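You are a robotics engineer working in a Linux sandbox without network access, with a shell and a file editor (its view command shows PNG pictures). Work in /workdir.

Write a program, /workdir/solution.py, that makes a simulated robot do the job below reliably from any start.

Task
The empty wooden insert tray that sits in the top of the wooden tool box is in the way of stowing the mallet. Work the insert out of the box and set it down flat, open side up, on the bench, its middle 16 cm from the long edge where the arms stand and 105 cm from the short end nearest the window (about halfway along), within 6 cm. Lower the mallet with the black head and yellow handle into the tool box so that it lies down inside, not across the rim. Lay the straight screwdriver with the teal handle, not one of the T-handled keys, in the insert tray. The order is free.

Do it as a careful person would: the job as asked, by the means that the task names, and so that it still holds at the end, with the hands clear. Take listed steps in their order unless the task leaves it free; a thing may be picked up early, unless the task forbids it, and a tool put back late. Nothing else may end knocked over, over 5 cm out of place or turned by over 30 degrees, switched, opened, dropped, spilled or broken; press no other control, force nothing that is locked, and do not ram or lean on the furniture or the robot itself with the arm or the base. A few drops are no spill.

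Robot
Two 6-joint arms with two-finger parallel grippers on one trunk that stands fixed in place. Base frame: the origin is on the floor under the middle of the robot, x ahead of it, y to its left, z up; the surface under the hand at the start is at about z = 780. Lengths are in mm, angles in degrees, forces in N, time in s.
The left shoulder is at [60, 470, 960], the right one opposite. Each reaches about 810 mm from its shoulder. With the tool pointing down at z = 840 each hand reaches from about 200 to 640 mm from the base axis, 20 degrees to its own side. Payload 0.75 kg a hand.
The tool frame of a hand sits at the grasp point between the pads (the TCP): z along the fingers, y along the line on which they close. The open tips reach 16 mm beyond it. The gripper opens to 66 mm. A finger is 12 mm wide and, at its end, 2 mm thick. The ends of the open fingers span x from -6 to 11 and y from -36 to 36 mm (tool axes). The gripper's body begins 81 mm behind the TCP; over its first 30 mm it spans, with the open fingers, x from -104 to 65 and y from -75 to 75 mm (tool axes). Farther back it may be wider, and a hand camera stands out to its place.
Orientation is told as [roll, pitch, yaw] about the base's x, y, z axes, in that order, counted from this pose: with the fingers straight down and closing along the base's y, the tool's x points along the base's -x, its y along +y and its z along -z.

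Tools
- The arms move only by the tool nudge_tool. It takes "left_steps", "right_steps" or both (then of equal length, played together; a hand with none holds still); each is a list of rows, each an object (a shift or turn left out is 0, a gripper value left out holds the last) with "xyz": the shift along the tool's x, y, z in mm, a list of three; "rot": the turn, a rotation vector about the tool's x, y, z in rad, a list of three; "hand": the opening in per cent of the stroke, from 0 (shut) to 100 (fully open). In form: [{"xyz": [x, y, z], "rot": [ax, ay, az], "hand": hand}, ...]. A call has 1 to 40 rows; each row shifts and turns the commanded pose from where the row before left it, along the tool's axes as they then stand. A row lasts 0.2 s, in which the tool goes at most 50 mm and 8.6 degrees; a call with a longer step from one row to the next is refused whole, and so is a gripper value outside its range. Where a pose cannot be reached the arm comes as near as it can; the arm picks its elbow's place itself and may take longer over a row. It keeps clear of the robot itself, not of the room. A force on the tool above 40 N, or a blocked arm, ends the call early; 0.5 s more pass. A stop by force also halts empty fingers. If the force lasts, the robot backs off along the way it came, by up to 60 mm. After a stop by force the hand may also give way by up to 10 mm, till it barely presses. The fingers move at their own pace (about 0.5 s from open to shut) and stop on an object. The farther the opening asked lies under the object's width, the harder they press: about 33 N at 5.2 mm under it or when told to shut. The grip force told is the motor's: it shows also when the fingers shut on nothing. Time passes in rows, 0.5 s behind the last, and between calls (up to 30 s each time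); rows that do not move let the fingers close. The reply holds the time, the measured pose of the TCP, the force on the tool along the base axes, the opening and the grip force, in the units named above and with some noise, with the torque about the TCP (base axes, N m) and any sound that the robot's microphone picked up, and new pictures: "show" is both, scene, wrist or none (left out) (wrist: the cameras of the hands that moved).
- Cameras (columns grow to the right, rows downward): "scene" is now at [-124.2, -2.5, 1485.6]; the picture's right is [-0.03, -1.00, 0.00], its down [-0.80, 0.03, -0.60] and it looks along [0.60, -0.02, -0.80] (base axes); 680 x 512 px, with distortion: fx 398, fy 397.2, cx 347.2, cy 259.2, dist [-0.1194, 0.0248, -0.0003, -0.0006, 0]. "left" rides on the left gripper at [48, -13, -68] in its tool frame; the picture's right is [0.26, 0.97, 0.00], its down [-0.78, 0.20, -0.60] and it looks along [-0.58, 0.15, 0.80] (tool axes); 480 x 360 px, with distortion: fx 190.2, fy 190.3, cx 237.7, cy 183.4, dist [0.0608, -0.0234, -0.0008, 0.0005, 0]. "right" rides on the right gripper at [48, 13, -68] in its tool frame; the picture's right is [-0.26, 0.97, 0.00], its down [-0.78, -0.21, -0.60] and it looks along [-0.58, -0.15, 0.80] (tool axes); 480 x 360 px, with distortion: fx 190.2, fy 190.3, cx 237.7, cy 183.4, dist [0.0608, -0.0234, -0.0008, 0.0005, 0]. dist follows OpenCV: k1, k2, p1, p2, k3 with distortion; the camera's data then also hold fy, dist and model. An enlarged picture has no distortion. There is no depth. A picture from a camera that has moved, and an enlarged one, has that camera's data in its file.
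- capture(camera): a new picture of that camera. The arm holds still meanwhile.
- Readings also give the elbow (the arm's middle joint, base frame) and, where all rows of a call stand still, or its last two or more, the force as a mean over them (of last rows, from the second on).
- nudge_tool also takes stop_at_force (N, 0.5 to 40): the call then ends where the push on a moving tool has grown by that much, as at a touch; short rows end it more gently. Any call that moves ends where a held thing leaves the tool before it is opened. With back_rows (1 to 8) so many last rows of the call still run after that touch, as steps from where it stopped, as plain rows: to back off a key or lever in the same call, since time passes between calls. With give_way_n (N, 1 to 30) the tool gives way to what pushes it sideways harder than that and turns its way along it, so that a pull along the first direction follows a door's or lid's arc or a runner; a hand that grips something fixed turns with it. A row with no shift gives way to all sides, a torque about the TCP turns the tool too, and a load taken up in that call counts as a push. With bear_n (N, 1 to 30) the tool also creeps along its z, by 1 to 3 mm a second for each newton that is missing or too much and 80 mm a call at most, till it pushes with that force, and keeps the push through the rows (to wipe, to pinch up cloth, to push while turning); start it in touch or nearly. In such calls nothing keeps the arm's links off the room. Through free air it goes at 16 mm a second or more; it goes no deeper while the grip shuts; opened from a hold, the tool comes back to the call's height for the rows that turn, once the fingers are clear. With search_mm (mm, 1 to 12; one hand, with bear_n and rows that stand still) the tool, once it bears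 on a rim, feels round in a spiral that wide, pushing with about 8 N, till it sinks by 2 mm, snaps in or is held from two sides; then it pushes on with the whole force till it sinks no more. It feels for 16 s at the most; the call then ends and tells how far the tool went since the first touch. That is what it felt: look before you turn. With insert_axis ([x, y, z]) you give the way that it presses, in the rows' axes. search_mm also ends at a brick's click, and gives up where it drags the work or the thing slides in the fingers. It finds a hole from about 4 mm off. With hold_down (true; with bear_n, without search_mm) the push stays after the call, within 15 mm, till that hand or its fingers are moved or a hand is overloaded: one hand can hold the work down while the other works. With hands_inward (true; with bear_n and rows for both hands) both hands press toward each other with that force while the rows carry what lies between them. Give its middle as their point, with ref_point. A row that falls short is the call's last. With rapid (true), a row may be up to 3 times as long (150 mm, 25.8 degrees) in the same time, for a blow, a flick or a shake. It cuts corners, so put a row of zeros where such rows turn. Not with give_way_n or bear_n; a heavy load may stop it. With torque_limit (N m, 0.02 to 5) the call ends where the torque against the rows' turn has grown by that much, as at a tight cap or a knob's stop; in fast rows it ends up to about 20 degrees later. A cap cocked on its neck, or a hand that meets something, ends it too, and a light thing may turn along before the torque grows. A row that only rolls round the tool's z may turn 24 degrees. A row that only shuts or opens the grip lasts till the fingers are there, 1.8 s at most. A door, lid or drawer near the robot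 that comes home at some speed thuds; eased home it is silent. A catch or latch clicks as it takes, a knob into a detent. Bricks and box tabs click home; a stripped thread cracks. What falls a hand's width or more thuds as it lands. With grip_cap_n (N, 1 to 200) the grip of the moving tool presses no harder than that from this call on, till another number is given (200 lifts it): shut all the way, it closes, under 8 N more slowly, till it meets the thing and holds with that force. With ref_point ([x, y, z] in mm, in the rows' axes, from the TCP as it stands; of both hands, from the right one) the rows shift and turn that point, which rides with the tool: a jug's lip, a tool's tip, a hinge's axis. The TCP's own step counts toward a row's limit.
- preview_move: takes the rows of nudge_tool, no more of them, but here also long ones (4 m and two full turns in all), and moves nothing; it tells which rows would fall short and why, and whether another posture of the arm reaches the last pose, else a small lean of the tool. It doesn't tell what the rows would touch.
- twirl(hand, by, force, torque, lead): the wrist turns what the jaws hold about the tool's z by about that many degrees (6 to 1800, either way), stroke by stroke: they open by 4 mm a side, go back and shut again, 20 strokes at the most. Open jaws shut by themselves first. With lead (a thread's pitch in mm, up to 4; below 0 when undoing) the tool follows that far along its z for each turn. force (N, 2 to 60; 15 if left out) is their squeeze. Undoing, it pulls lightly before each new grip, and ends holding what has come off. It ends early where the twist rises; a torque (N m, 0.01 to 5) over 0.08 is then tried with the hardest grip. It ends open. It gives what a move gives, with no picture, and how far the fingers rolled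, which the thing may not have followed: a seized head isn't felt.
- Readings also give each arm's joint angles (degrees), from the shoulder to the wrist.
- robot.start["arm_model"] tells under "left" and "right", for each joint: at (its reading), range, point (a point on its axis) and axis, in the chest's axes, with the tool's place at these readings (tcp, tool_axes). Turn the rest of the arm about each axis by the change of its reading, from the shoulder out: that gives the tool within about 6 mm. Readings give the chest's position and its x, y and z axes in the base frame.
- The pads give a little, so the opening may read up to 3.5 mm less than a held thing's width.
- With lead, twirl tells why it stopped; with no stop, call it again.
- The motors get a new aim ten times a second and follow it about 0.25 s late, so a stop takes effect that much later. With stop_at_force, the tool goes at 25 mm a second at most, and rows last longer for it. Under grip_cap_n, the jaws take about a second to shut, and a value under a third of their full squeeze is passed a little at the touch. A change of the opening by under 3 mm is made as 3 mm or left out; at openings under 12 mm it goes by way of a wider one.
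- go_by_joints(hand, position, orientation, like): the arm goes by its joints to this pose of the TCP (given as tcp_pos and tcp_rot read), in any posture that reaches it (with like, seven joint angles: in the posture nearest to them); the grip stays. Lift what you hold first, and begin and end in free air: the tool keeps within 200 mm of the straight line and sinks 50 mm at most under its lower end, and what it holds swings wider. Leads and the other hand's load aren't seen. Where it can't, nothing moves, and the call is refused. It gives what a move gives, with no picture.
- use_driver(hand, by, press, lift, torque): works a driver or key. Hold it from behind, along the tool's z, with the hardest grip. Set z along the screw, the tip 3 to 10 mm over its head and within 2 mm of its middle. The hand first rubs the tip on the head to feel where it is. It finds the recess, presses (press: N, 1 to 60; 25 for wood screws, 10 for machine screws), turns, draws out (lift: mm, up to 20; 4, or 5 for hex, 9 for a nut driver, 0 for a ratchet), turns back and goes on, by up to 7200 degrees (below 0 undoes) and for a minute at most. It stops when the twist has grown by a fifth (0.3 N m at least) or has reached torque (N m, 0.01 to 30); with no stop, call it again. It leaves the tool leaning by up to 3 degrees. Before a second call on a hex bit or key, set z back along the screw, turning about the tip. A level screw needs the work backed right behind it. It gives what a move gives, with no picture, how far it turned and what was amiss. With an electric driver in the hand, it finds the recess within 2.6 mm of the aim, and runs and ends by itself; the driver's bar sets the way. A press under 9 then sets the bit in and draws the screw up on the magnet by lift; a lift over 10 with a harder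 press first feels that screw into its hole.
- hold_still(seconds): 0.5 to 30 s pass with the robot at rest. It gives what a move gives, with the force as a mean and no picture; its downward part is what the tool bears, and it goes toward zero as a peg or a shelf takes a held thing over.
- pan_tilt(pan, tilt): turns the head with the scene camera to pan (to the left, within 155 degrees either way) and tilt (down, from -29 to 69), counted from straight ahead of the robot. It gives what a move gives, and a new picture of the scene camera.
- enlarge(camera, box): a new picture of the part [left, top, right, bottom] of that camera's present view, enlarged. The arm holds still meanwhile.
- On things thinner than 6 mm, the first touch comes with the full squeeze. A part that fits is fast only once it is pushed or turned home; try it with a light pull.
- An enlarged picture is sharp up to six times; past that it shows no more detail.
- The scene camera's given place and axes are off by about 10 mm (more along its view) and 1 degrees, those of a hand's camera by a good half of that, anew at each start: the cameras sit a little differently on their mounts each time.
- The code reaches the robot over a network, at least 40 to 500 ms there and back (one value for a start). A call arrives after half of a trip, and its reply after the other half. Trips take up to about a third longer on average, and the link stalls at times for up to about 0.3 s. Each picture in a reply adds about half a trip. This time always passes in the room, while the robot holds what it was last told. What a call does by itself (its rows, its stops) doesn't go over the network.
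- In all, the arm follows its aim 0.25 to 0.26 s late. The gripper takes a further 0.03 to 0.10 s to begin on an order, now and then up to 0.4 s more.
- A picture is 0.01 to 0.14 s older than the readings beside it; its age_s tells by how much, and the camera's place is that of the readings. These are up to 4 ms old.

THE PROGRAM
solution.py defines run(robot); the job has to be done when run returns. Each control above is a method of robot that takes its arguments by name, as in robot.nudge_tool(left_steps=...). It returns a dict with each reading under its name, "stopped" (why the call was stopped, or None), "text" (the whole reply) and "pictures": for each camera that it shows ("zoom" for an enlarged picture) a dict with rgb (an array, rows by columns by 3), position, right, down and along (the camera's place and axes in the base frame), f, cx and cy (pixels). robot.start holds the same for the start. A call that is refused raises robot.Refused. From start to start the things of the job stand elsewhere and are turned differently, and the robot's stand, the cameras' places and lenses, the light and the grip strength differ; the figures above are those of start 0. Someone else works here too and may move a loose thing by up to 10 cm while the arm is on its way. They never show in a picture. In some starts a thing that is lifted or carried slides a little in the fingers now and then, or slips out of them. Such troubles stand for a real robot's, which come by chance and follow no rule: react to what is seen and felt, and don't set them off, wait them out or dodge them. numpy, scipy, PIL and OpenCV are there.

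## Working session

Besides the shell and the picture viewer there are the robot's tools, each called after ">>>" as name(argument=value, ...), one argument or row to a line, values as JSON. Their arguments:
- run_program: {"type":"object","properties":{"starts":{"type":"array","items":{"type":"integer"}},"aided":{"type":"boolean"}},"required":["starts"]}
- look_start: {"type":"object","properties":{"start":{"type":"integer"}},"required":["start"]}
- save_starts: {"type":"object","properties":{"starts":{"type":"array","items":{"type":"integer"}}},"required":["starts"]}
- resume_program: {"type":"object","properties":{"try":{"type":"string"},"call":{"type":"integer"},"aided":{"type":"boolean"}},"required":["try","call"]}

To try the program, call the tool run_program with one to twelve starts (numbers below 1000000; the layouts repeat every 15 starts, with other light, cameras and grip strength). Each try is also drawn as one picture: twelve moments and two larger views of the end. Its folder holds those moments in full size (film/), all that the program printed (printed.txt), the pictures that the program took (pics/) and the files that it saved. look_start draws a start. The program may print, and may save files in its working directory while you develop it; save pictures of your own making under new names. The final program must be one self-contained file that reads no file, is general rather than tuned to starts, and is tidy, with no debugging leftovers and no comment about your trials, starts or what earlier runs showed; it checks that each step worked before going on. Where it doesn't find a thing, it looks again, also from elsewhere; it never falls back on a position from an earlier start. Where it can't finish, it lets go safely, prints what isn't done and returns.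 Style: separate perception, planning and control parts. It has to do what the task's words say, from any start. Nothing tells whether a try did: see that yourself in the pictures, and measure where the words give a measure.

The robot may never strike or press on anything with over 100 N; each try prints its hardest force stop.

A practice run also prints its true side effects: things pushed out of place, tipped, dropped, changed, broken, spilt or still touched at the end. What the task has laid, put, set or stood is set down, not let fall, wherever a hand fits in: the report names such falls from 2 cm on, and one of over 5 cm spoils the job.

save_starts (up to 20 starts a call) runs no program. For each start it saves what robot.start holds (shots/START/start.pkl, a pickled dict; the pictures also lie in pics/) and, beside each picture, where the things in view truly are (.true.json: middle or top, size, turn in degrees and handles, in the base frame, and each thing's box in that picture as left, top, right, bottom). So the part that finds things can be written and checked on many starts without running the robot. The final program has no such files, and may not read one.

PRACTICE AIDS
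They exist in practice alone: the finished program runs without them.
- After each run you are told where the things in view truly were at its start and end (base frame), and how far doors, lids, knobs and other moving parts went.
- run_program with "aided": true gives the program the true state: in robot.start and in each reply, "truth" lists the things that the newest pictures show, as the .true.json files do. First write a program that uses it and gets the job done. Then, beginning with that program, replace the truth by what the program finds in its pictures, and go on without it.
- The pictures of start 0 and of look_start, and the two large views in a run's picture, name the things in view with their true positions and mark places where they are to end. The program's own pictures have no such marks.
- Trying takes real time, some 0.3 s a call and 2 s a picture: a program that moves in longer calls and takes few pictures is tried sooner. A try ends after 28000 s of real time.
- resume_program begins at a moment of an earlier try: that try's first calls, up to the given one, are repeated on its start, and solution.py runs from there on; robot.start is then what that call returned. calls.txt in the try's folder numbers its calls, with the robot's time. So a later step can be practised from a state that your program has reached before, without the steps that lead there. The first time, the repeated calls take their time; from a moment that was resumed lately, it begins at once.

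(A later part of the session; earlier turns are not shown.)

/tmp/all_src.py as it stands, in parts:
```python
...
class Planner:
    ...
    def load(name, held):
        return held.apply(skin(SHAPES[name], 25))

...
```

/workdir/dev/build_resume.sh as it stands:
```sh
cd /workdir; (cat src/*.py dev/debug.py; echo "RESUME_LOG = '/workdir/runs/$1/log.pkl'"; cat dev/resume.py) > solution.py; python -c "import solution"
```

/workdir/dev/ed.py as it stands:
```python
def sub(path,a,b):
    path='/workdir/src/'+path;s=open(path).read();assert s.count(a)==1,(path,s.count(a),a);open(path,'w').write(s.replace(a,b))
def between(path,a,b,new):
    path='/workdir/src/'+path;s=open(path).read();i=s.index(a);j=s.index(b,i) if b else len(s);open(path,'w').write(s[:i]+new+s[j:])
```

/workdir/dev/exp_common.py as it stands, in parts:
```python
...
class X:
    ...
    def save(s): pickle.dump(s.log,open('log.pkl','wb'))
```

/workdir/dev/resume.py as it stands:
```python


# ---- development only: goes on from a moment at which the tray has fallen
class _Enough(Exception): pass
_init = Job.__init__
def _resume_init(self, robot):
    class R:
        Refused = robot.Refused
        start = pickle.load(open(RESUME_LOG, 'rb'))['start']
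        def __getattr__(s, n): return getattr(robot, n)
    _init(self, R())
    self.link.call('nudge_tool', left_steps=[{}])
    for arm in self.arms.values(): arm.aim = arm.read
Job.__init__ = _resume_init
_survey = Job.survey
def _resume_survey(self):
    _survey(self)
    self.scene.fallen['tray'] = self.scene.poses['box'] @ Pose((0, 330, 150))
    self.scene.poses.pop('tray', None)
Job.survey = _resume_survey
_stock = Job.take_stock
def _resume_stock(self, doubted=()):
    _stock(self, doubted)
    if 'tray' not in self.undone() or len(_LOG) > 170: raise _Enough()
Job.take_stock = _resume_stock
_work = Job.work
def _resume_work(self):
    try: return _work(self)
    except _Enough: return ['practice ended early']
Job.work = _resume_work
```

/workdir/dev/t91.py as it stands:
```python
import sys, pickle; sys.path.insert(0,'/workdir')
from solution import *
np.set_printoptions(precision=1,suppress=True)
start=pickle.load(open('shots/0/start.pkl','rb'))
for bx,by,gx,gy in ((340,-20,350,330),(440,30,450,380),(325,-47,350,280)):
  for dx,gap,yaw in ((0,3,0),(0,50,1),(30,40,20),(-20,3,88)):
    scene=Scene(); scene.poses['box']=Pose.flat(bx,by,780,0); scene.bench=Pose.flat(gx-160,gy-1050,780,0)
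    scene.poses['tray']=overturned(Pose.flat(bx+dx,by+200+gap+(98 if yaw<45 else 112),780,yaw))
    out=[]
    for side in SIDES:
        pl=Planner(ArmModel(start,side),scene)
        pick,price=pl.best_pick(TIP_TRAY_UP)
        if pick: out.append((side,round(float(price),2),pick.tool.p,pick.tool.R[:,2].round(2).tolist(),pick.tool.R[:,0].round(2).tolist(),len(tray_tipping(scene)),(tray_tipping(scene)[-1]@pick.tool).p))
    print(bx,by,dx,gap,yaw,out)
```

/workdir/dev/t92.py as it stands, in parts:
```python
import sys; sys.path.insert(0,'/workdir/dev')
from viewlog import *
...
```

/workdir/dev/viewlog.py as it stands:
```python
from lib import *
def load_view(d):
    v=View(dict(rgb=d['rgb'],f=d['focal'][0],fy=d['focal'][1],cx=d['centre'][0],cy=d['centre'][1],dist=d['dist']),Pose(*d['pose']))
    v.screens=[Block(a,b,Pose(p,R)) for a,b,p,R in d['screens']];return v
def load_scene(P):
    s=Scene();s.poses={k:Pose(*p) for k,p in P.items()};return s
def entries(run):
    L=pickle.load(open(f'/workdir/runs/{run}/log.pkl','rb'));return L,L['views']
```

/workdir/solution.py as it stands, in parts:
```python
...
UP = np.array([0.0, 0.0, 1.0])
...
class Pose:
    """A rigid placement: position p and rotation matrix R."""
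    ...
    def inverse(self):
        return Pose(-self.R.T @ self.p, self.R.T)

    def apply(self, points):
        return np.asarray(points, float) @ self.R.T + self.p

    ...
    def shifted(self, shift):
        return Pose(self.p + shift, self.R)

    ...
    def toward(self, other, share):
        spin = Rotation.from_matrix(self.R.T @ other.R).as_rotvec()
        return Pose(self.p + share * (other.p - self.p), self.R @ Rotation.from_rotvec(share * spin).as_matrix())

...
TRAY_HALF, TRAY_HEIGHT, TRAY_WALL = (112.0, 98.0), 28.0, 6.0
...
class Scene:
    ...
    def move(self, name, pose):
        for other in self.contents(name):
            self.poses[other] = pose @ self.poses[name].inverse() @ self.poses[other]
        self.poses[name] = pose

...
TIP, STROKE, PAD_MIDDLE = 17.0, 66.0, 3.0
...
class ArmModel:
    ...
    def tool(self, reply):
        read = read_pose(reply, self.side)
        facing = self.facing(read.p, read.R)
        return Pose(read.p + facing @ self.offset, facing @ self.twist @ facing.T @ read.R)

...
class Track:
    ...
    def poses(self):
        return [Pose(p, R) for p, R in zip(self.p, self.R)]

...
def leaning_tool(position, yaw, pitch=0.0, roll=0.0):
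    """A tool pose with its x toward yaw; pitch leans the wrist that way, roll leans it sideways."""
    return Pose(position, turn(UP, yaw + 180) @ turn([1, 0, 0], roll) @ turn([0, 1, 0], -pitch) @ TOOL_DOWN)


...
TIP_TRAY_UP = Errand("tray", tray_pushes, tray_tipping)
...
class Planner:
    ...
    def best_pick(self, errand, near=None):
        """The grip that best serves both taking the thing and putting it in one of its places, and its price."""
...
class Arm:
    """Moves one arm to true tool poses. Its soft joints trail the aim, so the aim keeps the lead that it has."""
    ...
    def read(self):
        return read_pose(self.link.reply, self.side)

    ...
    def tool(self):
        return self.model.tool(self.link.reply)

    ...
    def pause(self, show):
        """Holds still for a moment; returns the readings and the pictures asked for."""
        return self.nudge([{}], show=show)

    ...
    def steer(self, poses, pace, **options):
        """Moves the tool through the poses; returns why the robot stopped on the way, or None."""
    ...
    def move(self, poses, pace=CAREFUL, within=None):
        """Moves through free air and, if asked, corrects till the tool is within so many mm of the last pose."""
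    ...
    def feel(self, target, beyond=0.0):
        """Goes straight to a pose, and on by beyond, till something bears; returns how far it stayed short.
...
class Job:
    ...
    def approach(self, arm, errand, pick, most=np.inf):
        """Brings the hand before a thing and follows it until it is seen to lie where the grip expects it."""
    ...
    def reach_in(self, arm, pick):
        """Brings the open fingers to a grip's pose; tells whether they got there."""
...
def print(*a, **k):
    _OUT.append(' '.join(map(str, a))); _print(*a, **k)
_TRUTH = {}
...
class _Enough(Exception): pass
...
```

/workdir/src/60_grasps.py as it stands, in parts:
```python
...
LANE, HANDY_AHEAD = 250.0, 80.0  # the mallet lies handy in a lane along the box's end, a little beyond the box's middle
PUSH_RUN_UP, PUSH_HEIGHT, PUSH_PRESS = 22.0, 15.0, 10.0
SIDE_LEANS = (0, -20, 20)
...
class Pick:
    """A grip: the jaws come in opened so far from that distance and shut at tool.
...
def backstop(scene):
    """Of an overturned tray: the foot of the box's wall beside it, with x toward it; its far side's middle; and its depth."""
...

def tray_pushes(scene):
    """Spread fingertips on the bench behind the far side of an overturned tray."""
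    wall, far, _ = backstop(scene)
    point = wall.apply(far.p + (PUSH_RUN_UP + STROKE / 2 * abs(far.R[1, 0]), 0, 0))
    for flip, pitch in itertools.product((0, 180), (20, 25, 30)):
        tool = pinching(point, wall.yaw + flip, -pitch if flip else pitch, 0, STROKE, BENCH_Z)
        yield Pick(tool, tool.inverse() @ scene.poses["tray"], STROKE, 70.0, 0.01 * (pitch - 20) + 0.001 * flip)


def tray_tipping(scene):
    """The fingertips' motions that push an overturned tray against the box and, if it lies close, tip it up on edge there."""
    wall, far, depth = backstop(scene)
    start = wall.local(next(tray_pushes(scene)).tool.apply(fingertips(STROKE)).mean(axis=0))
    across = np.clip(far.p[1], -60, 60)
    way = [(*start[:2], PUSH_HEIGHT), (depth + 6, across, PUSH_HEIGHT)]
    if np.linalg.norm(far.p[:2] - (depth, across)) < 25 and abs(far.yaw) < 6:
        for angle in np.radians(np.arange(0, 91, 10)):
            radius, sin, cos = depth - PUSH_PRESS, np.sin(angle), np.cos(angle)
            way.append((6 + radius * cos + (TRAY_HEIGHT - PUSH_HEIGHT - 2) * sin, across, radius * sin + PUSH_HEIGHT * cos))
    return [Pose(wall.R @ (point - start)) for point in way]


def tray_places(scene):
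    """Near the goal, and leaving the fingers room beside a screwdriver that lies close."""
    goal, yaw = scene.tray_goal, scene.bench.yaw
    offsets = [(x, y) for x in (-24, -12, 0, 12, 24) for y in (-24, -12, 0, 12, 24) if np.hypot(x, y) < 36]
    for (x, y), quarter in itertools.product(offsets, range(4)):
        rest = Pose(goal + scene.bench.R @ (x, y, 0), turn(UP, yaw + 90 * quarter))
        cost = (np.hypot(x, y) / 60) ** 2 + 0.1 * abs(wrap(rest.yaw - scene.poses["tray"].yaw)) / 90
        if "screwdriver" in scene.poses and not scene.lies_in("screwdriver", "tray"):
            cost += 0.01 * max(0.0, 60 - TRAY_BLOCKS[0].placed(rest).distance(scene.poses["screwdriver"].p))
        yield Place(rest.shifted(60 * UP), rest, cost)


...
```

>>> resume_program(
  try="042_start3013",
  call=50,
  aided=true,
)

```text
start 3013: the program ran to its end; ended at 603 s after 191 calls; force stops 1, the hardest at 40 N; side effects: tool tray tipped; picture: runs/045_start3013/film.png
truly, at the start (base frame, mm): tool tray middle [340.0, 69.0, 942.0], turned -90.0 degrees; stone workbench top [800.0, 340.0, 780.0], turned -90.0 degrees; rubber mallet middle [594.0, -360.0, 809.0], turned -14.0 degrees; wooden tool box middle [347.0, -20.0, 869.0], turned -90.0 degrees; teal screwdriver middle [535.0, 345.0, 789.0], turned -128.0 degrees; tool tray top [340.0, 69.0, 934.0], turned -90.0 degrees; adjustable spanner middle [259.0, -85.0, 798.0], turned -89.0 degrees; long T-handle hex key middle [324.0, 50.0, 795.0], turned -96.0 degrees; 13 mm spanner middle [394.0, 34.0, 794.0], turned -78.0 degrees; long red screwdriver middle [435.0, -78.0, 800.0], turned -91.0 degrees
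truly, at the end (base frame, mm): tool tray middle [337.0, 254.0, 794.0], turned 90.0 degrees; stone workbench top [800.0, 340.0, 780.0], turned -90.0 degrees; rubber mallet middle [594.0, -360.0, 809.0], turned -14.0 degrees; wooden tool box middle [347.0, -44.0, 869.0], turned -90.0 degrees; teal screwdriver middle [535.0, 345.0, 789.0], turned -128.0 degrees; tool tray top [337.0, 254.0, 802.0], turned 90.0 degrees; clutch rotor middle [425.0, 725.0, 840.0], turned to -0.0 degrees (shut 0.0, open 360.0); primer bulb middle [395.0, 788.0, 873.0], slid to -0.0 (shut 0.0, open 6.0); spark plug middle [508.0, -558.0, 791.0], turned -78.0 degrees; stripped engine middle [451.0, 747.0, 844.0], turned -90.0 degrees; choke lever middle [437.0, 821.0, 893.0], turned to 0.0 degrees (shut 0.0, open 60.0); spark plug middle [547.0, -568.0, 790.0], turned -107.0 degrees; steel parts tray middle [540.0, -590.0, 791.0], turned -86.0 degrees; short T-spanner middle [544.0, 560.0, 786.0], turned 18.0 degrees
truly, parts that move: clutch rotor turns from 0 (shut) to 360 (open) degrees: -0 at the start, -0 to -0 on the way, -0 at the end; clutch drum turns from 0 (shut) to 360 (open) degrees: 0 at the start, 0 to 0 on the way, 0 at the end; primer bulb slides from 0 (shut) to 6 (open) mm: -0 at the start, -0 to -0 on the way, -0 at the end; choke lever turns from 0 (shut) to 60 (open) degrees: 0 at the start, 0 to 0 on the way, 0 at the end; clutch rotor turns from 0 (shut) to 360 (open) degrees: -0 at the start, -0 to -0 on the way, -0 at the end; clutch rotor turns from 0 (shut) to 360 (open) degrees: 0 at the start, 0 to 0 on the way, 0 at the end
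Not done: practice ended early.
```

```bash
cd /workdir && grep -v "locate mallet\|locate screw\|hand [lr]" runs/045_start3013/dbg.txt | cut -c1-140 | sed -n 8,48p; python dev/t92.py 045_start3013 $(grep "locate tray" runs/045_start3013/dbg.txt | head -2 | sed 's/\[\([0-9]*\)\].*/\1/') | sort -u | head -14
```

```text
[18] move1 l [343.1 474.2 864.8] x89 t20>89 off [ 3.4 -1.2 4.1] 0.4 lead [ -6. -0.9 -13.1] F [4. 2. 6.] w 66.0
[19] locate tray True [342.8 326.2 808. ] 0.1 ERR [ 3.8 -3.8 28. ] 179.1 truetilt 180 (8s)
[19] pick l tray_pull 0.02 [342.8 450.4 799.1] x89 t20>89
[21] move1 l [342.9 462.7 832.9] x89 t20>89 off [1.9 1.4 2. ] 0.4 lead [ -6.7 -1.6 -12.4] F [2. 2. 6.] w 66.0
[23] STOP row 7 (left hand): changed li
[26] feel 4.1 l [342.8 450.4 799.1] x89 t20>89 off [0.5 2.2 4.3] 0.5 lead [0. 0.3 0.1] F [-5. -2. 2.] w 66.0
[27] touch [344. 453.1 802.9] F [-7. 0. 9.]
[29] move1 l [342.8 450.4 812. ] x89 t20>89 off [-0.1 -0.2 -0.6] 0.2 lead [-1.8 -0.9 6.5] F [12. 2. -8.] w 66.0
[31] feel 2.5 l [342.2 381.3 812. ] x89 t20>89 off [1.4 2.5 1.7] 0.3 lead [ 4.9 -2.9 6.1] F [-4. 4. -4.] w 66.0
[32] move1 l [343.9 404. 870.1] x90 t20>89 off [ 2.2 -5.1 -0.9] 0.6 lead [5. 2.2 9.4] F [ -2. -1. -11.] w 66.0
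[33] move1 l [ 299.9 520. 1149.8] x180 t0>-180 off [-0.7 -0.3 3.7] 1.0 lead [3.7 3.1 1.9] F [ -9. -2. -12.] w 66.0
[34] locate tray True [341.3 276.9 808. ] -1.6 ERR [ 3.3 -2.1 28. ] 179.4 truetilt 180 (7s)
[36] pick l tray_pull 0.41 [344.2 405.1 799.2] x89 t30>89
[38] move1 l [344.6 440.1 859.8] x89 t30>89 off [-0.5 2.2 -5.5] 0.9 lead [ 2.2 -0.4 2.7] F [-12. -1. 2.] w 66.0
[39] locate tray True [341.2 276.9 808. ] -1.4 ERR [ 3.2 -2.1 28. ] 179.6 truetilt 180 (7s)
[39] pick l tray_pull 0.43 [343.9 405. 799.2] x89 t30>89
[42] move1 l [344.1 423. 830.4] x89 t30>89 off [ 1. -0.4 0.4] 0.3 lead [ 4.4 -0.3 1.6] F [-12. -1. 4.] w 66.0
[44] STOP row 6 (left hand): changed li
[47] feel 3.1 l [343.9 405. 799.2] x89 t30>89 off [-2.3 1. 3.4] 0.5 lead [0.3 0.1 0. ] F [-4. -3. -2.] w 66.0
[48] touch [341.5 406.3 802.5] F [-4. 1. 8.]
[50] move1 l [343.9 405. 812.2] x89 t30>89 off [ 0.5 -0.8 0.7] 0.4 lead [-0.6 -0.5 6.9] F [ 11. 2. -10.] w 66.0
[52] feel 1.8 l [343.7 385.2 812.2] x89 t30>89 off [0.4 1.8 0.5] 0.5 lead [ 2.7 -2.7 7.1] F [ 4. 5. -5.] w 66.0
[55] move1 l [ 345.7 229.3 1033. ] x89 t30>90 off [ 1.4 -4.1 -1.8] 0.4 lead [ 0.4 1.2 17.3] F [-1. -2. -9.] w 66.0
[56] move1 l [ 299.9 520. 1149.8] x180 t0>-180 off [ 0.2 -2.5 7.2] 1.0 lead [1.5 4.7 3.5] F [ -9. -4. -13.] w 66.0
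[57] locate tray True [340.3 273. 808. ] -0.7 ERR [ 3.3 -3. 28. ] 179.3 truetilt 180 (6s)
[59] pick l tray_pull 0.41 [341.7 400.7 799.2] x89 t30>89
[61] move1 l [342.1 435.7 859.8] x89 t30>89 off [-4.9 3.7 -1.7] 0.9 lead [ 1. -1.8 -0.8] F [-0. 1. 5.] w 66.0
[62] locate tray True [340.5 273.2 808. ] -0.4 ERR [ 3.5 -2.8 28. ] 179.6 truetilt 180 (9s)
[62] pick l tray_pull 0.42 [341.5 400.9 799.2] x89 t30>89
[64] move1 l [341.7 418.9 830.4] x89 t30>89 off [-0.2 0.8 1.8] 0.1 lead [-1. -2. -1.9] F [4. 2. 7.] w 66.0
[66] STOP row 6 (left hand): changed li
[69] feel 3.4 l [341.5 400.9 799.2] x89 t30>89 off [1. 2.1 2.9] 0.4 lead [-1.5 0.3 -0.1] F [3. 1. 0.] w 65.7
[70] touch [342.6 403.1 802.1] F [ 1. 3. 12.]
[72] move1 l [341.5 400.9 812.2] x89 t30>89 off [-2.5 0.3 -0.5] 0.4 lead [ 3.4 -0.8 9. ] F [ 3. 0. -10.] w 66.0
[74] feel 1.8 l [341.3 381.8 812.2] x89 t30>89 off [ 0.6 1.9 -0.4] 0.5 lead [ 0.9 -2.5 7.8] F [10. 3. -7.] w 66.0
[77] move1 l [ 338.5 225.5 1033. ] x90 t30>89 off [ 0.6 -3.6 -1.1] 0.4 lead [ 0.6 1.2 15.6] F [-0. -0. -9.] w 66.0
[78] move1 l [ 299.9 520. 1149.8] x180 t0>-180 off [-1.9 -0.2 5.4] 1.1 lead [3.8 2.5 3.7] F [ -9. -3. -12.] w 66.0
[79] locate tray True [340.2 268.3 808. ] -0.6 ERR [ 3.2 -2.7 28. ] 179.4 truetilt 180 (7s)
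[81] pick l tray_pull 0.41 [341.5 395.9 799.2] x89 t30>89
[83] move1 l [341.8 430.9 859.8] x89 t30>89 off [ 1.7 0.7 -2.5] 0.9 lead [-3. -1. 0.7] F [2. 2. 6.] w 66.0
[84] locate tray True [340.5 268.5 808. ] -0.3 ERR [ 3.5 -2.5 28. ] 179.7 truetilt 180 (9s)
   [312. 334.] -90 s0.38 e-18.7 [316. 339.] -91 s0.46 e-5.6
   [313. 337.] -89 s0.37 e-18.7 [329. 338.] -90 s0.51 e-1.3
   [314. 312.] -89 s0.36 e-15.5 [329. 312.] -90 s0.61 e5.9
   [314. 315.] -89 s0.44 e-3.3 [329. 314.] -90 s0.67 e4.5
   [330. 334.] -90 s0.38 e-18.6 [329. 338.] -90 s0.52 e-1.5
   [343. 326.] -180 s0.54 e0.6 [343. 326.] -180 s0.86 e18.2
   [343. 326.] -180 s0.56 e1.7 [343. 326.] -180 s0.84 e11.0
   [343. 326.] 0 s0.53 e0.8 [343. 326.] 0 s0.85 e18.0
   [343. 326.] 0 s0.53 e0.8 [343. 326.] 0 s0.85 e18.2
   [343. 326.] 0 s0.53 e0.9 [343. 326.] 0 s0.85 e18.1
   [343. 326.] 0 s0.56 e1.6 [343. 326.] -0 s0.84 e11.0
   [343. 328.] 1 s0.51 e1.1 [343. 327.] 1 s0.82 e10.9
   [358. 337.] -90 s0.36 e-19.1 [329. 338.] -90 s0.52 e-1.2
14 true (array([339., 330., 780.]), 181.0, 180)
```

```bash
cd /workdir && cat > dev/exp_tip.py <<'E'


def _tip(self):
    arm = self.arms['left']
    pick, _ = self.planners['left'].best_pick(TIP_TRAY_UP)
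    self.approach(arm, TIP_TRAY_UP, pick)
    pick, _ = self.planners[arm.side].best_pick(TIP_TRAY_UP, near=arm.tool)
    self.reach_in(arm, pick)
    raised, pushed, *arc = (motion @ pick.tool for motion in TIP_TRAY_UP.motions(self.scene))
    arm.move([raised], Arm.FEELING, within=3.0)
    arm.feel(pushed)
    def tell(tag):
        r = arm.pause(show='both'); t = _TRUTH['tool tray']; b = _TRUTH['wooden tool box']
        print(tag, arm.tool.p, 'lead', arm.aim.p - arm.read.p, 'F', np.round(r['left_force']), 'tray', t['centre'], t['tilt'], 'box', b['centre'][1])
    tell('pushed')
    arm.steer(arc[:1], Arm.FEELING); tell('pressed')
    for k in range(1, 7):
        arm.steer([arc[0].toward(arc[1], k / 6)], Arm.FEELING); tell(f'up{k}')
    raise _Enough()
Job.tip_tray_up = _tip
E
sh dev/build_resume.sh 044_start3013; cat dev/exp_tip.py >> solution.py; sed -n 80,86p runs/045_start3013/calls.txt
```

```text
80 158.3 s nudge_tool
81 161.4 s nudge_tool
82 162.7 s nudge_tool
83 166.3 s nudge_tool
84 167.5 s pan_tilt
85 175.6 s enlarge
86 177.6 s enlarge
```

>>> resume_program(
  try="045_start3013",
  call=83,
  aided=true,
)

```text
start 3013: the program ran to its end; ended at 244 s after 46 calls; force stops 1, the hardest at 42 N; side effects: tool tray tipped; tool tray is still touched; tool tray doesn't lie flat; picture: runs/046_start3013/film.png
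truly, at the start (base frame, mm): tool tray middle [340.0, 69.0, 942.0], turned -90.0 degrees; stone workbench top [800.0, 340.0, 780.0], turned -90.0 degrees; rubber mallet middle [594.0, -360.0, 809.0], turned -14.0 degrees; wooden tool box middle [347.0, -20.0, 869.0], turned -90.0 degrees; teal screwdriver middle [535.0, 345.0, 789.0], turned -128.0 degrees; tool tray top [340.0, 69.0, 934.0], turned -90.0 degrees; adjustable spanner middle [259.0, -85.0, 798.0], turned -89.0 degrees; long T-handle hex key middle [324.0, 50.0, 795.0], turned -96.0 degrees; 13 mm spanner middle [394.0, 34.0, 794.0], turned -78.0 degrees; long red screwdriver middle [435.0, -78.0, 800.0], turned -91.0 degrees
truly, at the end (base frame, mm): tool tray middle [339.0, 265.0, 809.0], turned 90.0 degrees; stone workbench top [800.0, 340.0, 780.0], turned -90.0 degrees; rubber mallet middle [594.0, -360.0, 809.0], turned -14.0 degrees; wooden tool box middle [347.0, -34.0, 869.0], turned -90.0 degrees; teal screwdriver middle [535.0, 345.0, 789.0], turned -128.0 degrees; tool tray top [339.0, 263.0, 817.0], turned 90.0 degrees; short T-spanner middle [544.0, 560.0, 786.0], turned 18.0 degrees; long T-handle hex key middle [324.0, 37.0, 795.0], turned -96.0 degrees; loose clutch middle [646.0, 371.0, 785.0], turned -90.0 degrees; green nozzle middle [644.0, 410.0, 784.0], turned -158.0 degrees; 13 mm spanner middle [394.0, 21.0, 794.0], turned -78.0 degrees; clutch rotor middle [425.0, 725.0, 840.0], turned to -0.0 degrees (shut 0.0, open 360.0); clutch drum middle [693.0, 514.0, 825.0], turned to 0.0 degrees (shut 0.0, open 360.0); stripped engine middle [451.0, 747.0, 844.0], turned -90.0 degrees; 10 mm spanner middle [729.0, 383.0, 783.0], turned -92.0 degrees; small screwdriver middle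 [595.0, 99.0, 786.0], turned 162.0 degrees
truly, parts that move: clutch rotor turns from 0 (shut) to 360 (open) degrees: -0 at the start, -0 to -0 on the way, -0 at the end; primer bulb slides from 0 (shut) to 6 (open) mm: -0 at the start, -0 to -0 on the way, -0 at the end; choke lever turns from 0 (shut) to 60 (open) degrees: 0 at the start, 0 to 0 on the way, 0 at the end; clutch rotor turns from 0 (shut) to 360 (open) degrees: -0 at the start, -0 to -0 on the way, -0 at the end; clutch drum turns from 0 (shut) to 360 (open) degrees: 0 at the start, 0 to 0 on the way, 0 at the end; clutch rotor turns from 0 (shut) to 360 (open) degrees: 0 at the start, 0 to 0 on the way, 0 at the end
pushed [341.1 385.4 811.9] lead [-4.  -4.1  1.8] F [7. 7. 1.] tray [337.0, 278.0, 794.0] 180 box -20.0
pressed [344.1 379.8 811.6] lead [ -0.8 -11.    3.1] F [-10.  16.   5.] tray [337.0, 273.0, 794.0] 180 box -25.0
up1 [344.  372.2 816.2] lead [  2.4 -10.7  10.6] F [ -4.  14. -11.] tray [338.0, 265.0, 795.0] 180 box -33.0
up2 [343.1 371.2 823.4] lead [-1.8 -9.6  8.8] F [  6.  11. -11.] tray [339.0, 264.0, 798.0] 178 box -34.0
up3 [341.8 371.  828.4] lead [-3.1 -8.4  7.9] F [ 12.  10. -10.] tray [339.0, 264.0, 801.0] 176 box -34.0
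up4 [340.5 371.4 832.7] lead [ 3.2 -7.8 10.8] F [ -2.   9. -12.] tray [339.0, 264.0, 803.0] 175 box -34.0
up5 [342.2 371.3 838.6] lead [ 3.1 -7.2 11.1] F [ -3.   8. -11.] tray [339.0, 265.0, 806.0] 173 box -34.0
up6 [342.8 370.2 845.1] lead [ 2.4 -5.7 10.3] F [ 2.  6. -9.] tray [339.0, 265.0, 809.0] 171 box -34.0
Not done: practice ended early.
```

```bash
cd /workdir && grep "STOP" runs/046_start3013/dbg.txt | head -3; python - <<'E'
import sys; sys.path.insert(0,'/workdir/dev')
from ed import *
sub('60_grasps.py','22.0, 15.0, 10.0','22.0, 9.0, 3.0')
sub('60_grasps.py','''radius, sin, cos = depth - PUSH_PRESS, np.sin(angle), np.cos(angle)
            way.append((6 + radius * cos + (TRAY_HEIGHT - PUSH_HEIGHT - 2) * sin, across, radius * sin + PUSH_HEIGHT * cos))''','''sin, cos = np.sin(angle), np.cos(angle)
            radius = depth - PUSH_PRESS * (1 + 2 * sin)
            way.append((6 + radius * cos + (TRAY_HEIGHT / 2 - 2) * sin, across, radius * sin + PUSH_HEIGHT * cos))''')
E
sed -i 's/for k in range(1, 7):/for k in range(1, 10):/; s/arm.steer(\[arc\[0\].toward(arc\[1\], k \/ 6)\], Arm.FEELING)/arm.steer([arc[k]], Arm.FEELING)/; s/    raise _Enough()/    arm.move([backed(arm.tool, 60.0)]); tell("off"); raise _Enough()/' dev/exp_tip.py; sh dev/build_resume.sh 044_start3013; cat dev/exp_tip.py >> solution.py
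```

```text
[23] STOP row 6 (left hand): changed li
[25] STOP row 2 (left hand): passed its limit at 42 N (the readings are from after the
```

>>> resume_program(
  try="045_start3013",
  call=83,
  aided=true,
)

```text
start 3013: the program ran to its end; ended at 258 s after 54 calls; force stops 0; side effects: tool tray tipped; picture: runs/047_start3013/film.png
truly, at the start (base frame, mm): tool tray middle [340.0, 69.0, 942.0], turned -90.0 degrees; stone workbench top [800.0, 340.0, 780.0], turned -90.0 degrees; rubber mallet middle [594.0, -360.0, 809.0], turned -14.0 degrees; wooden tool box middle [347.0, -20.0, 869.0], turned -90.0 degrees; teal screwdriver middle [535.0, 345.0, 789.0], turned -128.0 degrees; tool tray top [340.0, 69.0, 934.0], turned -90.0 degrees; adjustable spanner middle [259.0, -85.0, 798.0], turned -89.0 degrees; long T-handle hex key middle [324.0, 50.0, 795.0], turned -96.0 degrees; 13 mm spanner middle [394.0, 34.0, 794.0], turned -78.0 degrees; long red screwdriver middle [435.0, -78.0, 800.0], turned -91.0 degrees
truly, at the end (base frame, mm): tool tray middle [337.0, 278.0, 794.0], turned 90.0 degrees; stone workbench top [800.0, 340.0, 780.0], turned -90.0 degrees; rubber mallet middle [594.0, -360.0, 809.0], turned -14.0 degrees; wooden tool box middle [347.0, -21.0, 869.0], turned -90.0 degrees; teal screwdriver middle [535.0, 345.0, 789.0], turned -128.0 degrees; tool tray top [337.0, 278.0, 802.0], turned 90.0 degrees; long T-handle hex key middle [324.0, 49.0, 795.0], turned -96.0 degrees; 13 mm spanner middle [394.0, 33.0, 794.0], turned -78.0 degrees; long red screwdriver middle [435.0, -79.0, 800.0], turned -91.0 degrees; small screwdriver middle [595.0, 99.0, 786.0], turned 162.0 degrees; adjustable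 spanner middle [259.0, -86.0, 798.0], turned -89.0 degrees; spark plug middle [508.0, -558.0, 791.0], turned -78.0 degrees; loose clutch middle [646.0, 371.0, 785.0], turned -90.0 degrees; spark plug middle [547.0, -568.0, 790.0], turned -107.0 degrees; green nozzle middle [644.0, 410.0, 784.0], turned -158.0 degrees; steel parts tray middle [540.0, -590.0, 791.0], turned -86.0 degrees
truly, parts that move: clutch rotor turns from 0 (shut) to 360 (open) degrees: -0 at the start, -0 to -0 on the way, -0 at the end; primer bulb slides from 0 (shut) to 6 (open) mm: -0 at the start, -0 to -0 on the way, -0 at the end; choke lever turns from 0 (shut) to 60 (open) degrees: 0 at the start, 0 to 0 on the way, 0 at the end; clutch rotor turns from 0 (shut) to 360 (open) degrees: -0 at the start, -0 to -0 on the way, -0 at the end; clutch drum turns from 0 (shut) to 360 (open) degrees: 0 at the start, 0 to 0 on the way, 0 at the end; clutch rotor turns from 0 (shut) to 360 (open) degrees: 0 at the start, 0 to 0 on the way, 0 at the end
pushed [340.4 390.3 805.8] lead [-1.2 -2.   6.5] F [11.  5. -7.] tray [337.0, 278.0, 794.0] 180 box -20.0
pressed [341.  390.2 805.8] lead [ 1.4 -6.8  6.3] F [-4. 12. -4.] tray [337.0, 278.0, 794.0] 180 box -20.0
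up1 [343.9 377.6 839.9] lead [ 3.2 -0.9  9.5] F [ -3.   1. -10.] tray [337.0, 278.0, 794.0] 180 box -21.0
up2 [339.7 374.8 871.9] lead [3.8 0.1 8.7] F [ -1.   1. -11.] tray [337.0, 278.0, 794.0] 180 box -21.0
up3 [341.3 362.1 899.6] lead [2.7 0.7 9.4] F [ -1.   1. -10.] tray [337.0, 278.0, 794.0] 180 box -21.0
up4 [340.1 346.2 926.5] lead [ 2.8 -0.9  8.9] F [ -0.   0. -10.] tray [337.0, 278.0, 794.0] 180 box -21.0
up5 [340.6 322.2 945.8] lead [ 2.4 -0.7 10.7] F [ -1.   2. -10.] tray [337.0, 278.0, 794.0] 180 box -21.0
up6 [341.3 296.1 964.7] lead [ 1.2 -0.4 10.8] F [ 0. -0. -9.] tray [337.0, 278.0, 794.0] 180 box -21.0
up7 [338.5 268.5 976.3] lead [ 3.2 -1.6  4. ] F [-10.   6.  -2.] tray [337.0, 278.0, 794.0] 180 box -21.0
up8 [341.6 236.8 982.3] lead [ 1.7 -2.1  4.3] F [-10.   7.  -4.] tray [337.0, 278.0, 794.0] 180 box -21.0
up9 [339.7 203.9 983.6] lead [ 2.2 -2.   4.4] F [-10.   8.  -3.] tray [337.0, 278.0, 794.0] 180 box -21.0
off [ 339.2  232.7 1035.7] lead [ 1.2  0.1 12.9] F [ 2. -2. -6.] tray [337.0, 278.0, 794.0] 180 box -21.0
Not done: practice ended early.
```

```bash
cd /workdir && python - <<'E'
import sys; sys.path.insert(0,'/workdir/dev')
from ed import *
sub('60_grasps.py','22.0, 9.0, 3.0','22.0, 11.0, 10.0')
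sub('60_grasps.py','''PUSH_PRESS * (1 + 2 * sin)''','''PUSH_PRESS * (1 + 0.5 * sin)''')
E
sh dev/build_resume.sh 044_start3013; cat dev/exp_tip.py >> solution.py
```

```text
(no output)
```

>>> resume_program(
  try="045_start3013",
  call=83,
  aided=true,
)

```text
start 3013: the program ran to its end; ended at 259 s after 54 calls; force stops 0; side effects: tool tray tipped; picture: runs/048_start3013/film.png
truly, at the start (base frame, mm): tool tray middle [340.0, 69.0, 942.0], turned -90.0 degrees; stone workbench top [800.0, 340.0, 780.0], turned -90.0 degrees; rubber mallet middle [594.0, -360.0, 809.0], turned -14.0 degrees; wooden tool box middle [347.0, -20.0, 869.0], turned -90.0 degrees; teal screwdriver middle [535.0, 345.0, 789.0], turned -128.0 degrees; tool tray top [340.0, 69.0, 934.0], turned -90.0 degrees; adjustable spanner middle [259.0, -85.0, 798.0], turned -89.0 degrees; long T-handle hex key middle [324.0, 50.0, 795.0], turned -96.0 degrees; 13 mm spanner middle [394.0, 34.0, 794.0], turned -78.0 degrees; long red screwdriver middle [435.0, -78.0, 800.0], turned -91.0 degrees
truly, at the end (base frame, mm): tool tray middle [336.0, 268.0, 794.0], turned 90.0 degrees; stone workbench top [800.0, 340.0, 780.0], turned -90.0 degrees; rubber mallet middle [594.0, -360.0, 809.0], turned -14.0 degrees; wooden tool box middle [347.0, -30.0, 869.0], turned -90.0 degrees; teal screwdriver middle [535.0, 345.0, 789.0], turned -128.0 degrees; tool tray top [336.0, 268.0, 802.0], turned 90.0 degrees; long T-handle hex key middle [324.0, 42.0, 795.0], turned -96.0 degrees; 13 mm spanner middle [394.0, 25.0, 794.0], turned -78.0 degrees; long red screwdriver middle [435.0, -87.0, 800.0], turned -91.0 degrees; small screwdriver middle [595.0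, 99.0, 786.0], turned 162.0 degrees; adjustable spanner middle [259.0, -95.0, 798.0], turned -89.0 degrees; spark plug middle [508.0, -558.0, 791.0], turned -78.0 degrees; loose clutch middle [646.0, 371.0, 785.0], turned -90.0 degrees; spark plug middle [547.0, -568.0, 790.0], turned -107.0 degrees; 4.5 mm T-handle hex key middle [666.0, 18.0, 785.0], turned -80.0 degrees; steel parts tray middle [540.0, -590.0, 791.0], turned -86.0 degrees
truly, parts that move: clutch rotor turns from 0 (shut) to 360 (open) degrees: -0 at the start, -0 to -0 on the way, -0 at the end; primer bulb slides from 0 (shut) to 6 (open) mm: -0 at the start, -0 to -0 on the way, -0 at the end; choke lever turns from 0 (shut) to 60 (open) degrees: 0 at the start, 0 to 0 on the way, 0 at the end; clutch drum turns from 0 (shut) to 360 (open) degrees: 0 at the start, 0 to 0 on the way, 0 at the end
pushed [342.3 386.6 809.6] lead [-1.1 -2.5  2.2] F [2. 5. 1.] tray [337.0, 278.0, 794.0] 180 box -20.0
pressed [342.1 382.5 807.8] lead [ -1.  -10.5   1.6] F [-7. 18.  6.] tray [337.0, 274.0, 794.0] 180 box -24.0
up1 [343.4 362.8 840.9] lead [ 3.5 -1.3  8.4] F [ -2.   1. -10.] tray [336.0, 268.0, 794.0] 180 box -30.0
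up2 [338.7 365.3 869.6] lead [ 4.7 -0.7  9.4] F [ -1.  -1. -11.] tray [336.0, 268.0, 794.0] 180 box -30.0
up3 [341.4 354.  897.6] lead [ 3.  -1.3 10.4] F [-2.  1. -9.] tray [336.0, 268.0, 794.0] 180 box -30.0
up4 [341.1 336.6 923.9] lead [ 1.8 -1.7  9.8] F [-0.  2. -9.] tray [336.0, 268.0, 794.0] 180 box -30.0
up5 [339.7 314.7 942.1] lead [ 1.9 -1.7 11.7] F [ 0.  1. -9.] tray [336.0, 268.0, 794.0] 180 box -30.0
up6 [340.8 289.6 960.9] lead [ 0.9 -1.6  9.7] F [-2.  2. -8.] tray [336.0, 268.0, 794.0] 180 box -30.0
up7 [339.4 262.  971. ] lead [ 1.5 -2.   4.2] F [-11.   6.  -4.] tray [336.0, 268.0, 794.0] 180 box -30.0
up8 [339.4 232.2 976.7] lead [ 2.  -2.6  4.4] F [-10.   7.  -4.] tray [336.0, 268.0, 794.0] 180 box -30.0
up9 [339.  201.1 977.4] lead [ 2.9 -3.4  4.6] F [-10.   9.  -2.] tray [336.0, 268.0, 794.0] 180 box -30.0
off [ 339.6  218.9 1033. ] lead [ 1.2  0.2 14.4] F [ 1. -2. -7.] tray [336.0, 268.0, 794.0] 180 box -30.0
Not done: practice ended early.
```

```bash
cd /workdir && python - <<'E'
import sys; sys.path.insert(0,'/workdir/dev')
from ed import *
s=open('/workdir/src/60_grasps.py').read()
a=s.index('def tray_pushes'); b=s.index('def tray_places')
s=s[:a]+'''def tray_pushes(scene):
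    """One finger on the bench, with its pad toward the far side of an overturned tray, and the other over that tray."""
    wall, far, _ = backstop(scene)
    for side, lean in itertools.product((1, -1), (32, 38)):
        tool = leaning_tool(np.zeros(3), wall.yaw + 90 * side, 0, -side * lean)
        tool = tool.shifted(wall.apply(far.p + (PUSH_RUN_UP, 0, 0)) - tool.apply((PAD_MIDDLE, side * STROKE / 2, TIP)))
        yield Pick(tool, tool.inverse() @ scene.poses["tray"], STROKE, 70.0, 0.002 * lean)


def tray_tipping(scene):
    """That pad's motions which push an overturned tray against the box and, if it lies close, tip it up on edge there."""
    wall, far, depth = backstop(scene)
    start, across = far.p + (PUSH_RUN_UP, 0, 0), np.clip(far.p[1], -60, 60)
    way = [start + PUSH_HEIGHT * UP, (depth, across, PUSH_HEIGHT)]
    if np.linalg.norm(far.p[:2] - (depth, across)) < 25 and abs(far.yaw) < 6:
        for cos, sin, _ in map(direction, range(0, 91, 10)):
            radius = depth - PUSH_PRESS * (1 + 0.5 * sin)
            way.append((radius * cos + (TRAY_HEIGHT - PUSH_HEIGHT) * sin, across, radius * sin + PUSH_HEIGHT * cos))
    return [Pose(wall.R @ (point - start)) for point in way]


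'''+s[b:]
open('/workdir/src/60_grasps.py','w').write(s)
sub('60_grasps.py','22.0, 11.0, 10.0','16.0, 12.0, 8.0')
E
sh dev/build_resume.sh 044_start3013; cat dev/exp_tip.py >> solution.py; python dev/t91.py | cut -c1-150 | head -8
```

```text
340 -20 0 3 0 [('left', 0.38, array([343. , 376. , 811.9]), [-0.0, -0.53, -0.85], [-1.0, 0.0, 0.0], 12, array([343. , 177. , 995.9]))]
340 -20 0 50 1 [('left', 0.06, array([341.3, 423. , 811.9]), [-0.0, -0.53, -0.85], [-1.0, 0.0, 0.0], 2, array([341.3, 357. , 823.9]))]
340 -20 30 40 20 [('left', 0.06, array([339.5, 407.1, 811.9]), [-0.0, -0.53, -0.85], [-1.0, 0.0, 0.0], 2, array([339.5, 357. , 823.9]))]
340 -20 -20 3 88 [('left', 0.06, array([326.9, 404. , 811.9]), [-0.0, -0.53, -0.85], [-1.0, 0.0, 0.0], 12, array([ 326.9,  177. , 1023.9]))]
440 30 0 3 0 [('left', 0.38, array([443. , 426. , 811.9]), [-0.0, -0.53, -0.85], [-1.0, 0.0, 0.0], 12, array([443. , 227. , 995.9]))]
440 30 0 50 1 [('left', 0.06, array([441.3, 473. , 811.9]), [-0.0, -0.53, -0.85], [-1.0, 0.0, 0.0], 2, array([441.3, 407. , 823.9]))]
440 30 30 40 20 [('left', 0.06, array([439.5, 457.1, 811.9]), [-0.0, -0.53, -0.85], [-1.0, 0.0, 0.0], 2, array([439.5, 407. , 823.9]))]
440 30 -20 3 88 [('left', 0.06, array([426.9, 454. , 811.9]), [-0.0, -0.53, -0.85], [-1.0, 0.0, 0.0], 12, array([ 426.9,  227. , 1023.9]))]
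```

>>> resume_program(
  try="045_start3013",
  call=83,
  aided=true,
)

```text
start 3013: the program ran to its end; ended at 261 s after 56 calls; force stops 1, the hardest at 52 N; side effects: tool tray tipped; picture: runs/049_start3013/film.png
truly, at the start (base frame, mm): tool tray middle [340.0, 69.0, 942.0], turned -90.0 degrees; stone workbench top [800.0, 340.0, 780.0], turned -90.0 degrees; rubber mallet middle [594.0, -360.0, 809.0], turned -14.0 degrees; wooden tool box middle [347.0, -20.0, 869.0], turned -90.0 degrees; teal screwdriver middle [535.0, 345.0, 789.0], turned -128.0 degrees; tool tray top [340.0, 69.0, 934.0], turned -90.0 degrees; adjustable spanner middle [259.0, -85.0, 798.0], turned -89.0 degrees; long T-handle hex key middle [324.0, 50.0, 795.0], turned -96.0 degrees; 13 mm spanner middle [394.0, 34.0, 794.0], turned -78.0 degrees; long red screwdriver middle [435.0, -78.0, 800.0], turned -91.0 degrees
truly, at the end (base frame, mm): tool tray middle [339.0, 268.0, 794.0], turned 90.0 degrees; stone workbench top [800.0, 340.0, 780.0], turned -90.0 degrees; rubber mallet middle [594.0, -360.0, 809.0], turned -14.0 degrees; wooden tool box middle [347.0, -32.0, 869.0], turned -90.0 degrees; teal screwdriver middle [535.0, 345.0, 789.0], turned -128.0 degrees; tool tray top [339.0, 268.0, 802.0], turned 90.0 degrees; long T-handle hex key middle [324.0, 40.0, 795.0], turned -96.0 degrees; 13 mm spanner middle [395.0, 24.0, 794.0], turned -78.0 degrees; long red screwdriver middle [435.0, -88.0, 800.0], turned -91.0 degrees; small screwdriver middle [595.0, 99.0, 786.0], turned 162.0 degrees; adjustable spanner middle [259.0, -96.0, 798.0], turned -89.0 degrees; spark plug middle [508.0, -558.0, 791.0], turned -78.0 degrees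; loose clutch middle [646.0, 371.0, 785.0], turned -90.0 degrees; spark plug middle [547.0, -568.0, 790.0], turned -107.0 degrees; 4.5 mm T-handle hex key middle [666.0, 18.0, 785.0], turned -80.0 degrees; steel parts tray middle [540.0, -590.0, 791.0], turned -86.0 degrees
truly, parts that move: clutch rotor turns from 0 (shut) to 360 (open) degrees: -0 at the start, -0 to -0 on the way, -0 at the end; primer bulb slides from 0 (shut) to 6 (open) mm: -0 at the start, -0 to -0 on the way, -0 at the end; choke lever turns from 0 (shut) to 60 (open) degrees: 0 at the start, 0 to 0 on the way, 0 at the end; clutch drum turns from 0 (shut) to 360 (open) degrees: 0 at the start, 0 to 0 on the way, 0 at the end
pushed [342.5 359.5 823.6] lead [-0.7  0.4  0.4] F [ 3. -1. -2.] tray [338.0, 279.0, 794.0] 180 box -20.0
pressed [343.4 357.9 822.6] lead [ 1.  -9.   2.3] F [-0. 15.  0.] tray [338.0, 278.0, 794.0] 180 box -20.0
up1 [344.1 350.3 855.9] lead [  2.5 -11.6   8.5] F [ -3.  14. -11.] tray [339.0, 271.0, 811.0] 170 box -28.0
up2 [342.5 331.6 889.1] lead [ 3.1 -1.9  6.7] F [-1.  1. -9.] tray [339.0, 268.0, 794.0] 180 box -32.0
up3 [343.3 330.1 915.6] lead [ 2.8 -2.3  6.7] F [ -0.  -0. -10.] tray [339.0, 268.0, 794.0] 180 box -32.0
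up4 [343.2 313.1 939.8] lead [ 2.6 -2.6  7.5] F [ -1.   0. -10.] tray [339.0, 268.0, 794.0] 180 box -32.0
up5 [344.1 290.7 961.2] lead [ 1.5 -1.7  8. ] F [ -0.   1. -10.] tray [339.0, 268.0, 794.0] 180 box -32.0
up6 [343.5 267.6 977.2] lead [ 1.  -2.7  9. ] F [-0.  1. -9.] tray [339.0, 268.0, 794.0] 180 box -32.0
up7 [343.  238.1 990.3] lead [ 1.7 -2.6  0.2] F [-12.   5.  -4.] tray [339.0, 268.0, 794.0] 180 box -32.0
up8 [341.5 209.4 994.5] lead [ 3.3 -3.9  0.6] F [-10.   7.  -4.] tray [339.0, 268.0, 794.0] 180 box -32.0
up9 [343.7 176.4 995.4] lead [ 2.6 -3.9  0.6] F [-10.   8.  -2.] tray [339.0, 268.0, 794.0] 180 box -32.0
off [ 344.3  206.3 1046.4] lead [ 0.7 -0.7 10. ] F [ 2. -2. -7.] tray [339.0, 268.0, 794.0] 180 box -32.0
Not done: practice ended early.
```

```bash
cd /workdir && python - <<'E'
import pickle, numpy as np
from PIL import Image
L=pickle.load(open('runs/049_start3013/log.pkl','rb'))['log']
rs=[r for c,k,r in L if k.get('show')=='both'][-12:]
W=Image.new('RGB',(1280,640))
for i,r in enumerate(rs[1:4]):
    W.paste(Image.fromarray(np.asarray(r['pictures']['left']['rgb'],np.uint8)).resize((426,320)),(426*i,0))
    W.paste(Image.fromarray(np.asarray(r['pictures']['scene']['rgb'],np.uint8)).crop((120,190,360,370)).resize((426,320),Image.BICUBIC),(426*i,320))
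W.save('view/tip.png')
for r in rs[:4]: print([ (t['name'],t['centre'],t['yaw'],t['tilt'],t.get('foot_top_z')) for t in r['truth'] if t['name'] in('tool tray','wooden tool box') and 'centre' in t], r['left_tcp_rot'], r['left_torque'])
E
grep "STOP\|touch\|feel" runs/049_start3013/dbg.txt | cut -c1-150
```

```text
[('tool tray', [338.0, 279.0, 794.0], 90.0, 180, [780.0, 808.0]), ('wooden tool box', [347.0, -20.0, 869.0], -90.0, 0, [780.0, 958.0])] [-32.5, 2.1, 0.7] [0.25, -0.26, 0.17]
[('tool tray', [338.0, 278.0, 794.0], 90.0, 180, [780.0, 808.0]), ('wooden tool box', [347.0, -20.0, 869.0], -90.0, 0, [780.0, 958.0])] [-32.0, 2.1, 1.0] [0.29, 0.32, -0.19]
[('tool tray', [339.0, 271.0, 811.0], 90.0, 170, [780.0, 841.0]), ('wooden tool box', [347.0, -28.0, 869.0], -90.0, 0, [780.0, 958.0])] [-31.9, 1.1, 1.2] [0.48, -0.35, 0.26]
[('tool tray', [339.0, 268.0, 794.0], 90.0, 180, [780.0, 808.0]), ('wooden tool box', [347.0, -32.0, 869.0], -90.0, 0, [780.0, 958.0])] [-33.7, 2.1, 0.0] [0.22, -0.31, 0.08]
[23] STOP row 7 (left hand): changed li
[25] STOP row 2 (left hand): passed its limit at 52 N (the readings are from after the
[26] feel 6.6 l [343.7 374.8 811.9] x180 t32>90 off [1.8 2.7 6.1] 0.9 lead [ 0.1 0. -0.1] F [-4. -1. 2.] w 65.4
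[27] touch [345.7 377.7 817.9] F [-7. 2. 8.]
[31] STOP row 3 (left hand): changed li
[33] feel 2.8 l [343.6 356.6 823.9] x180 t32>90 off [-0.9 2.9 -0.3] 0.3 lead [-0.9 0.4 0.4] F [ 4. -2. -2.] w 66.0
```

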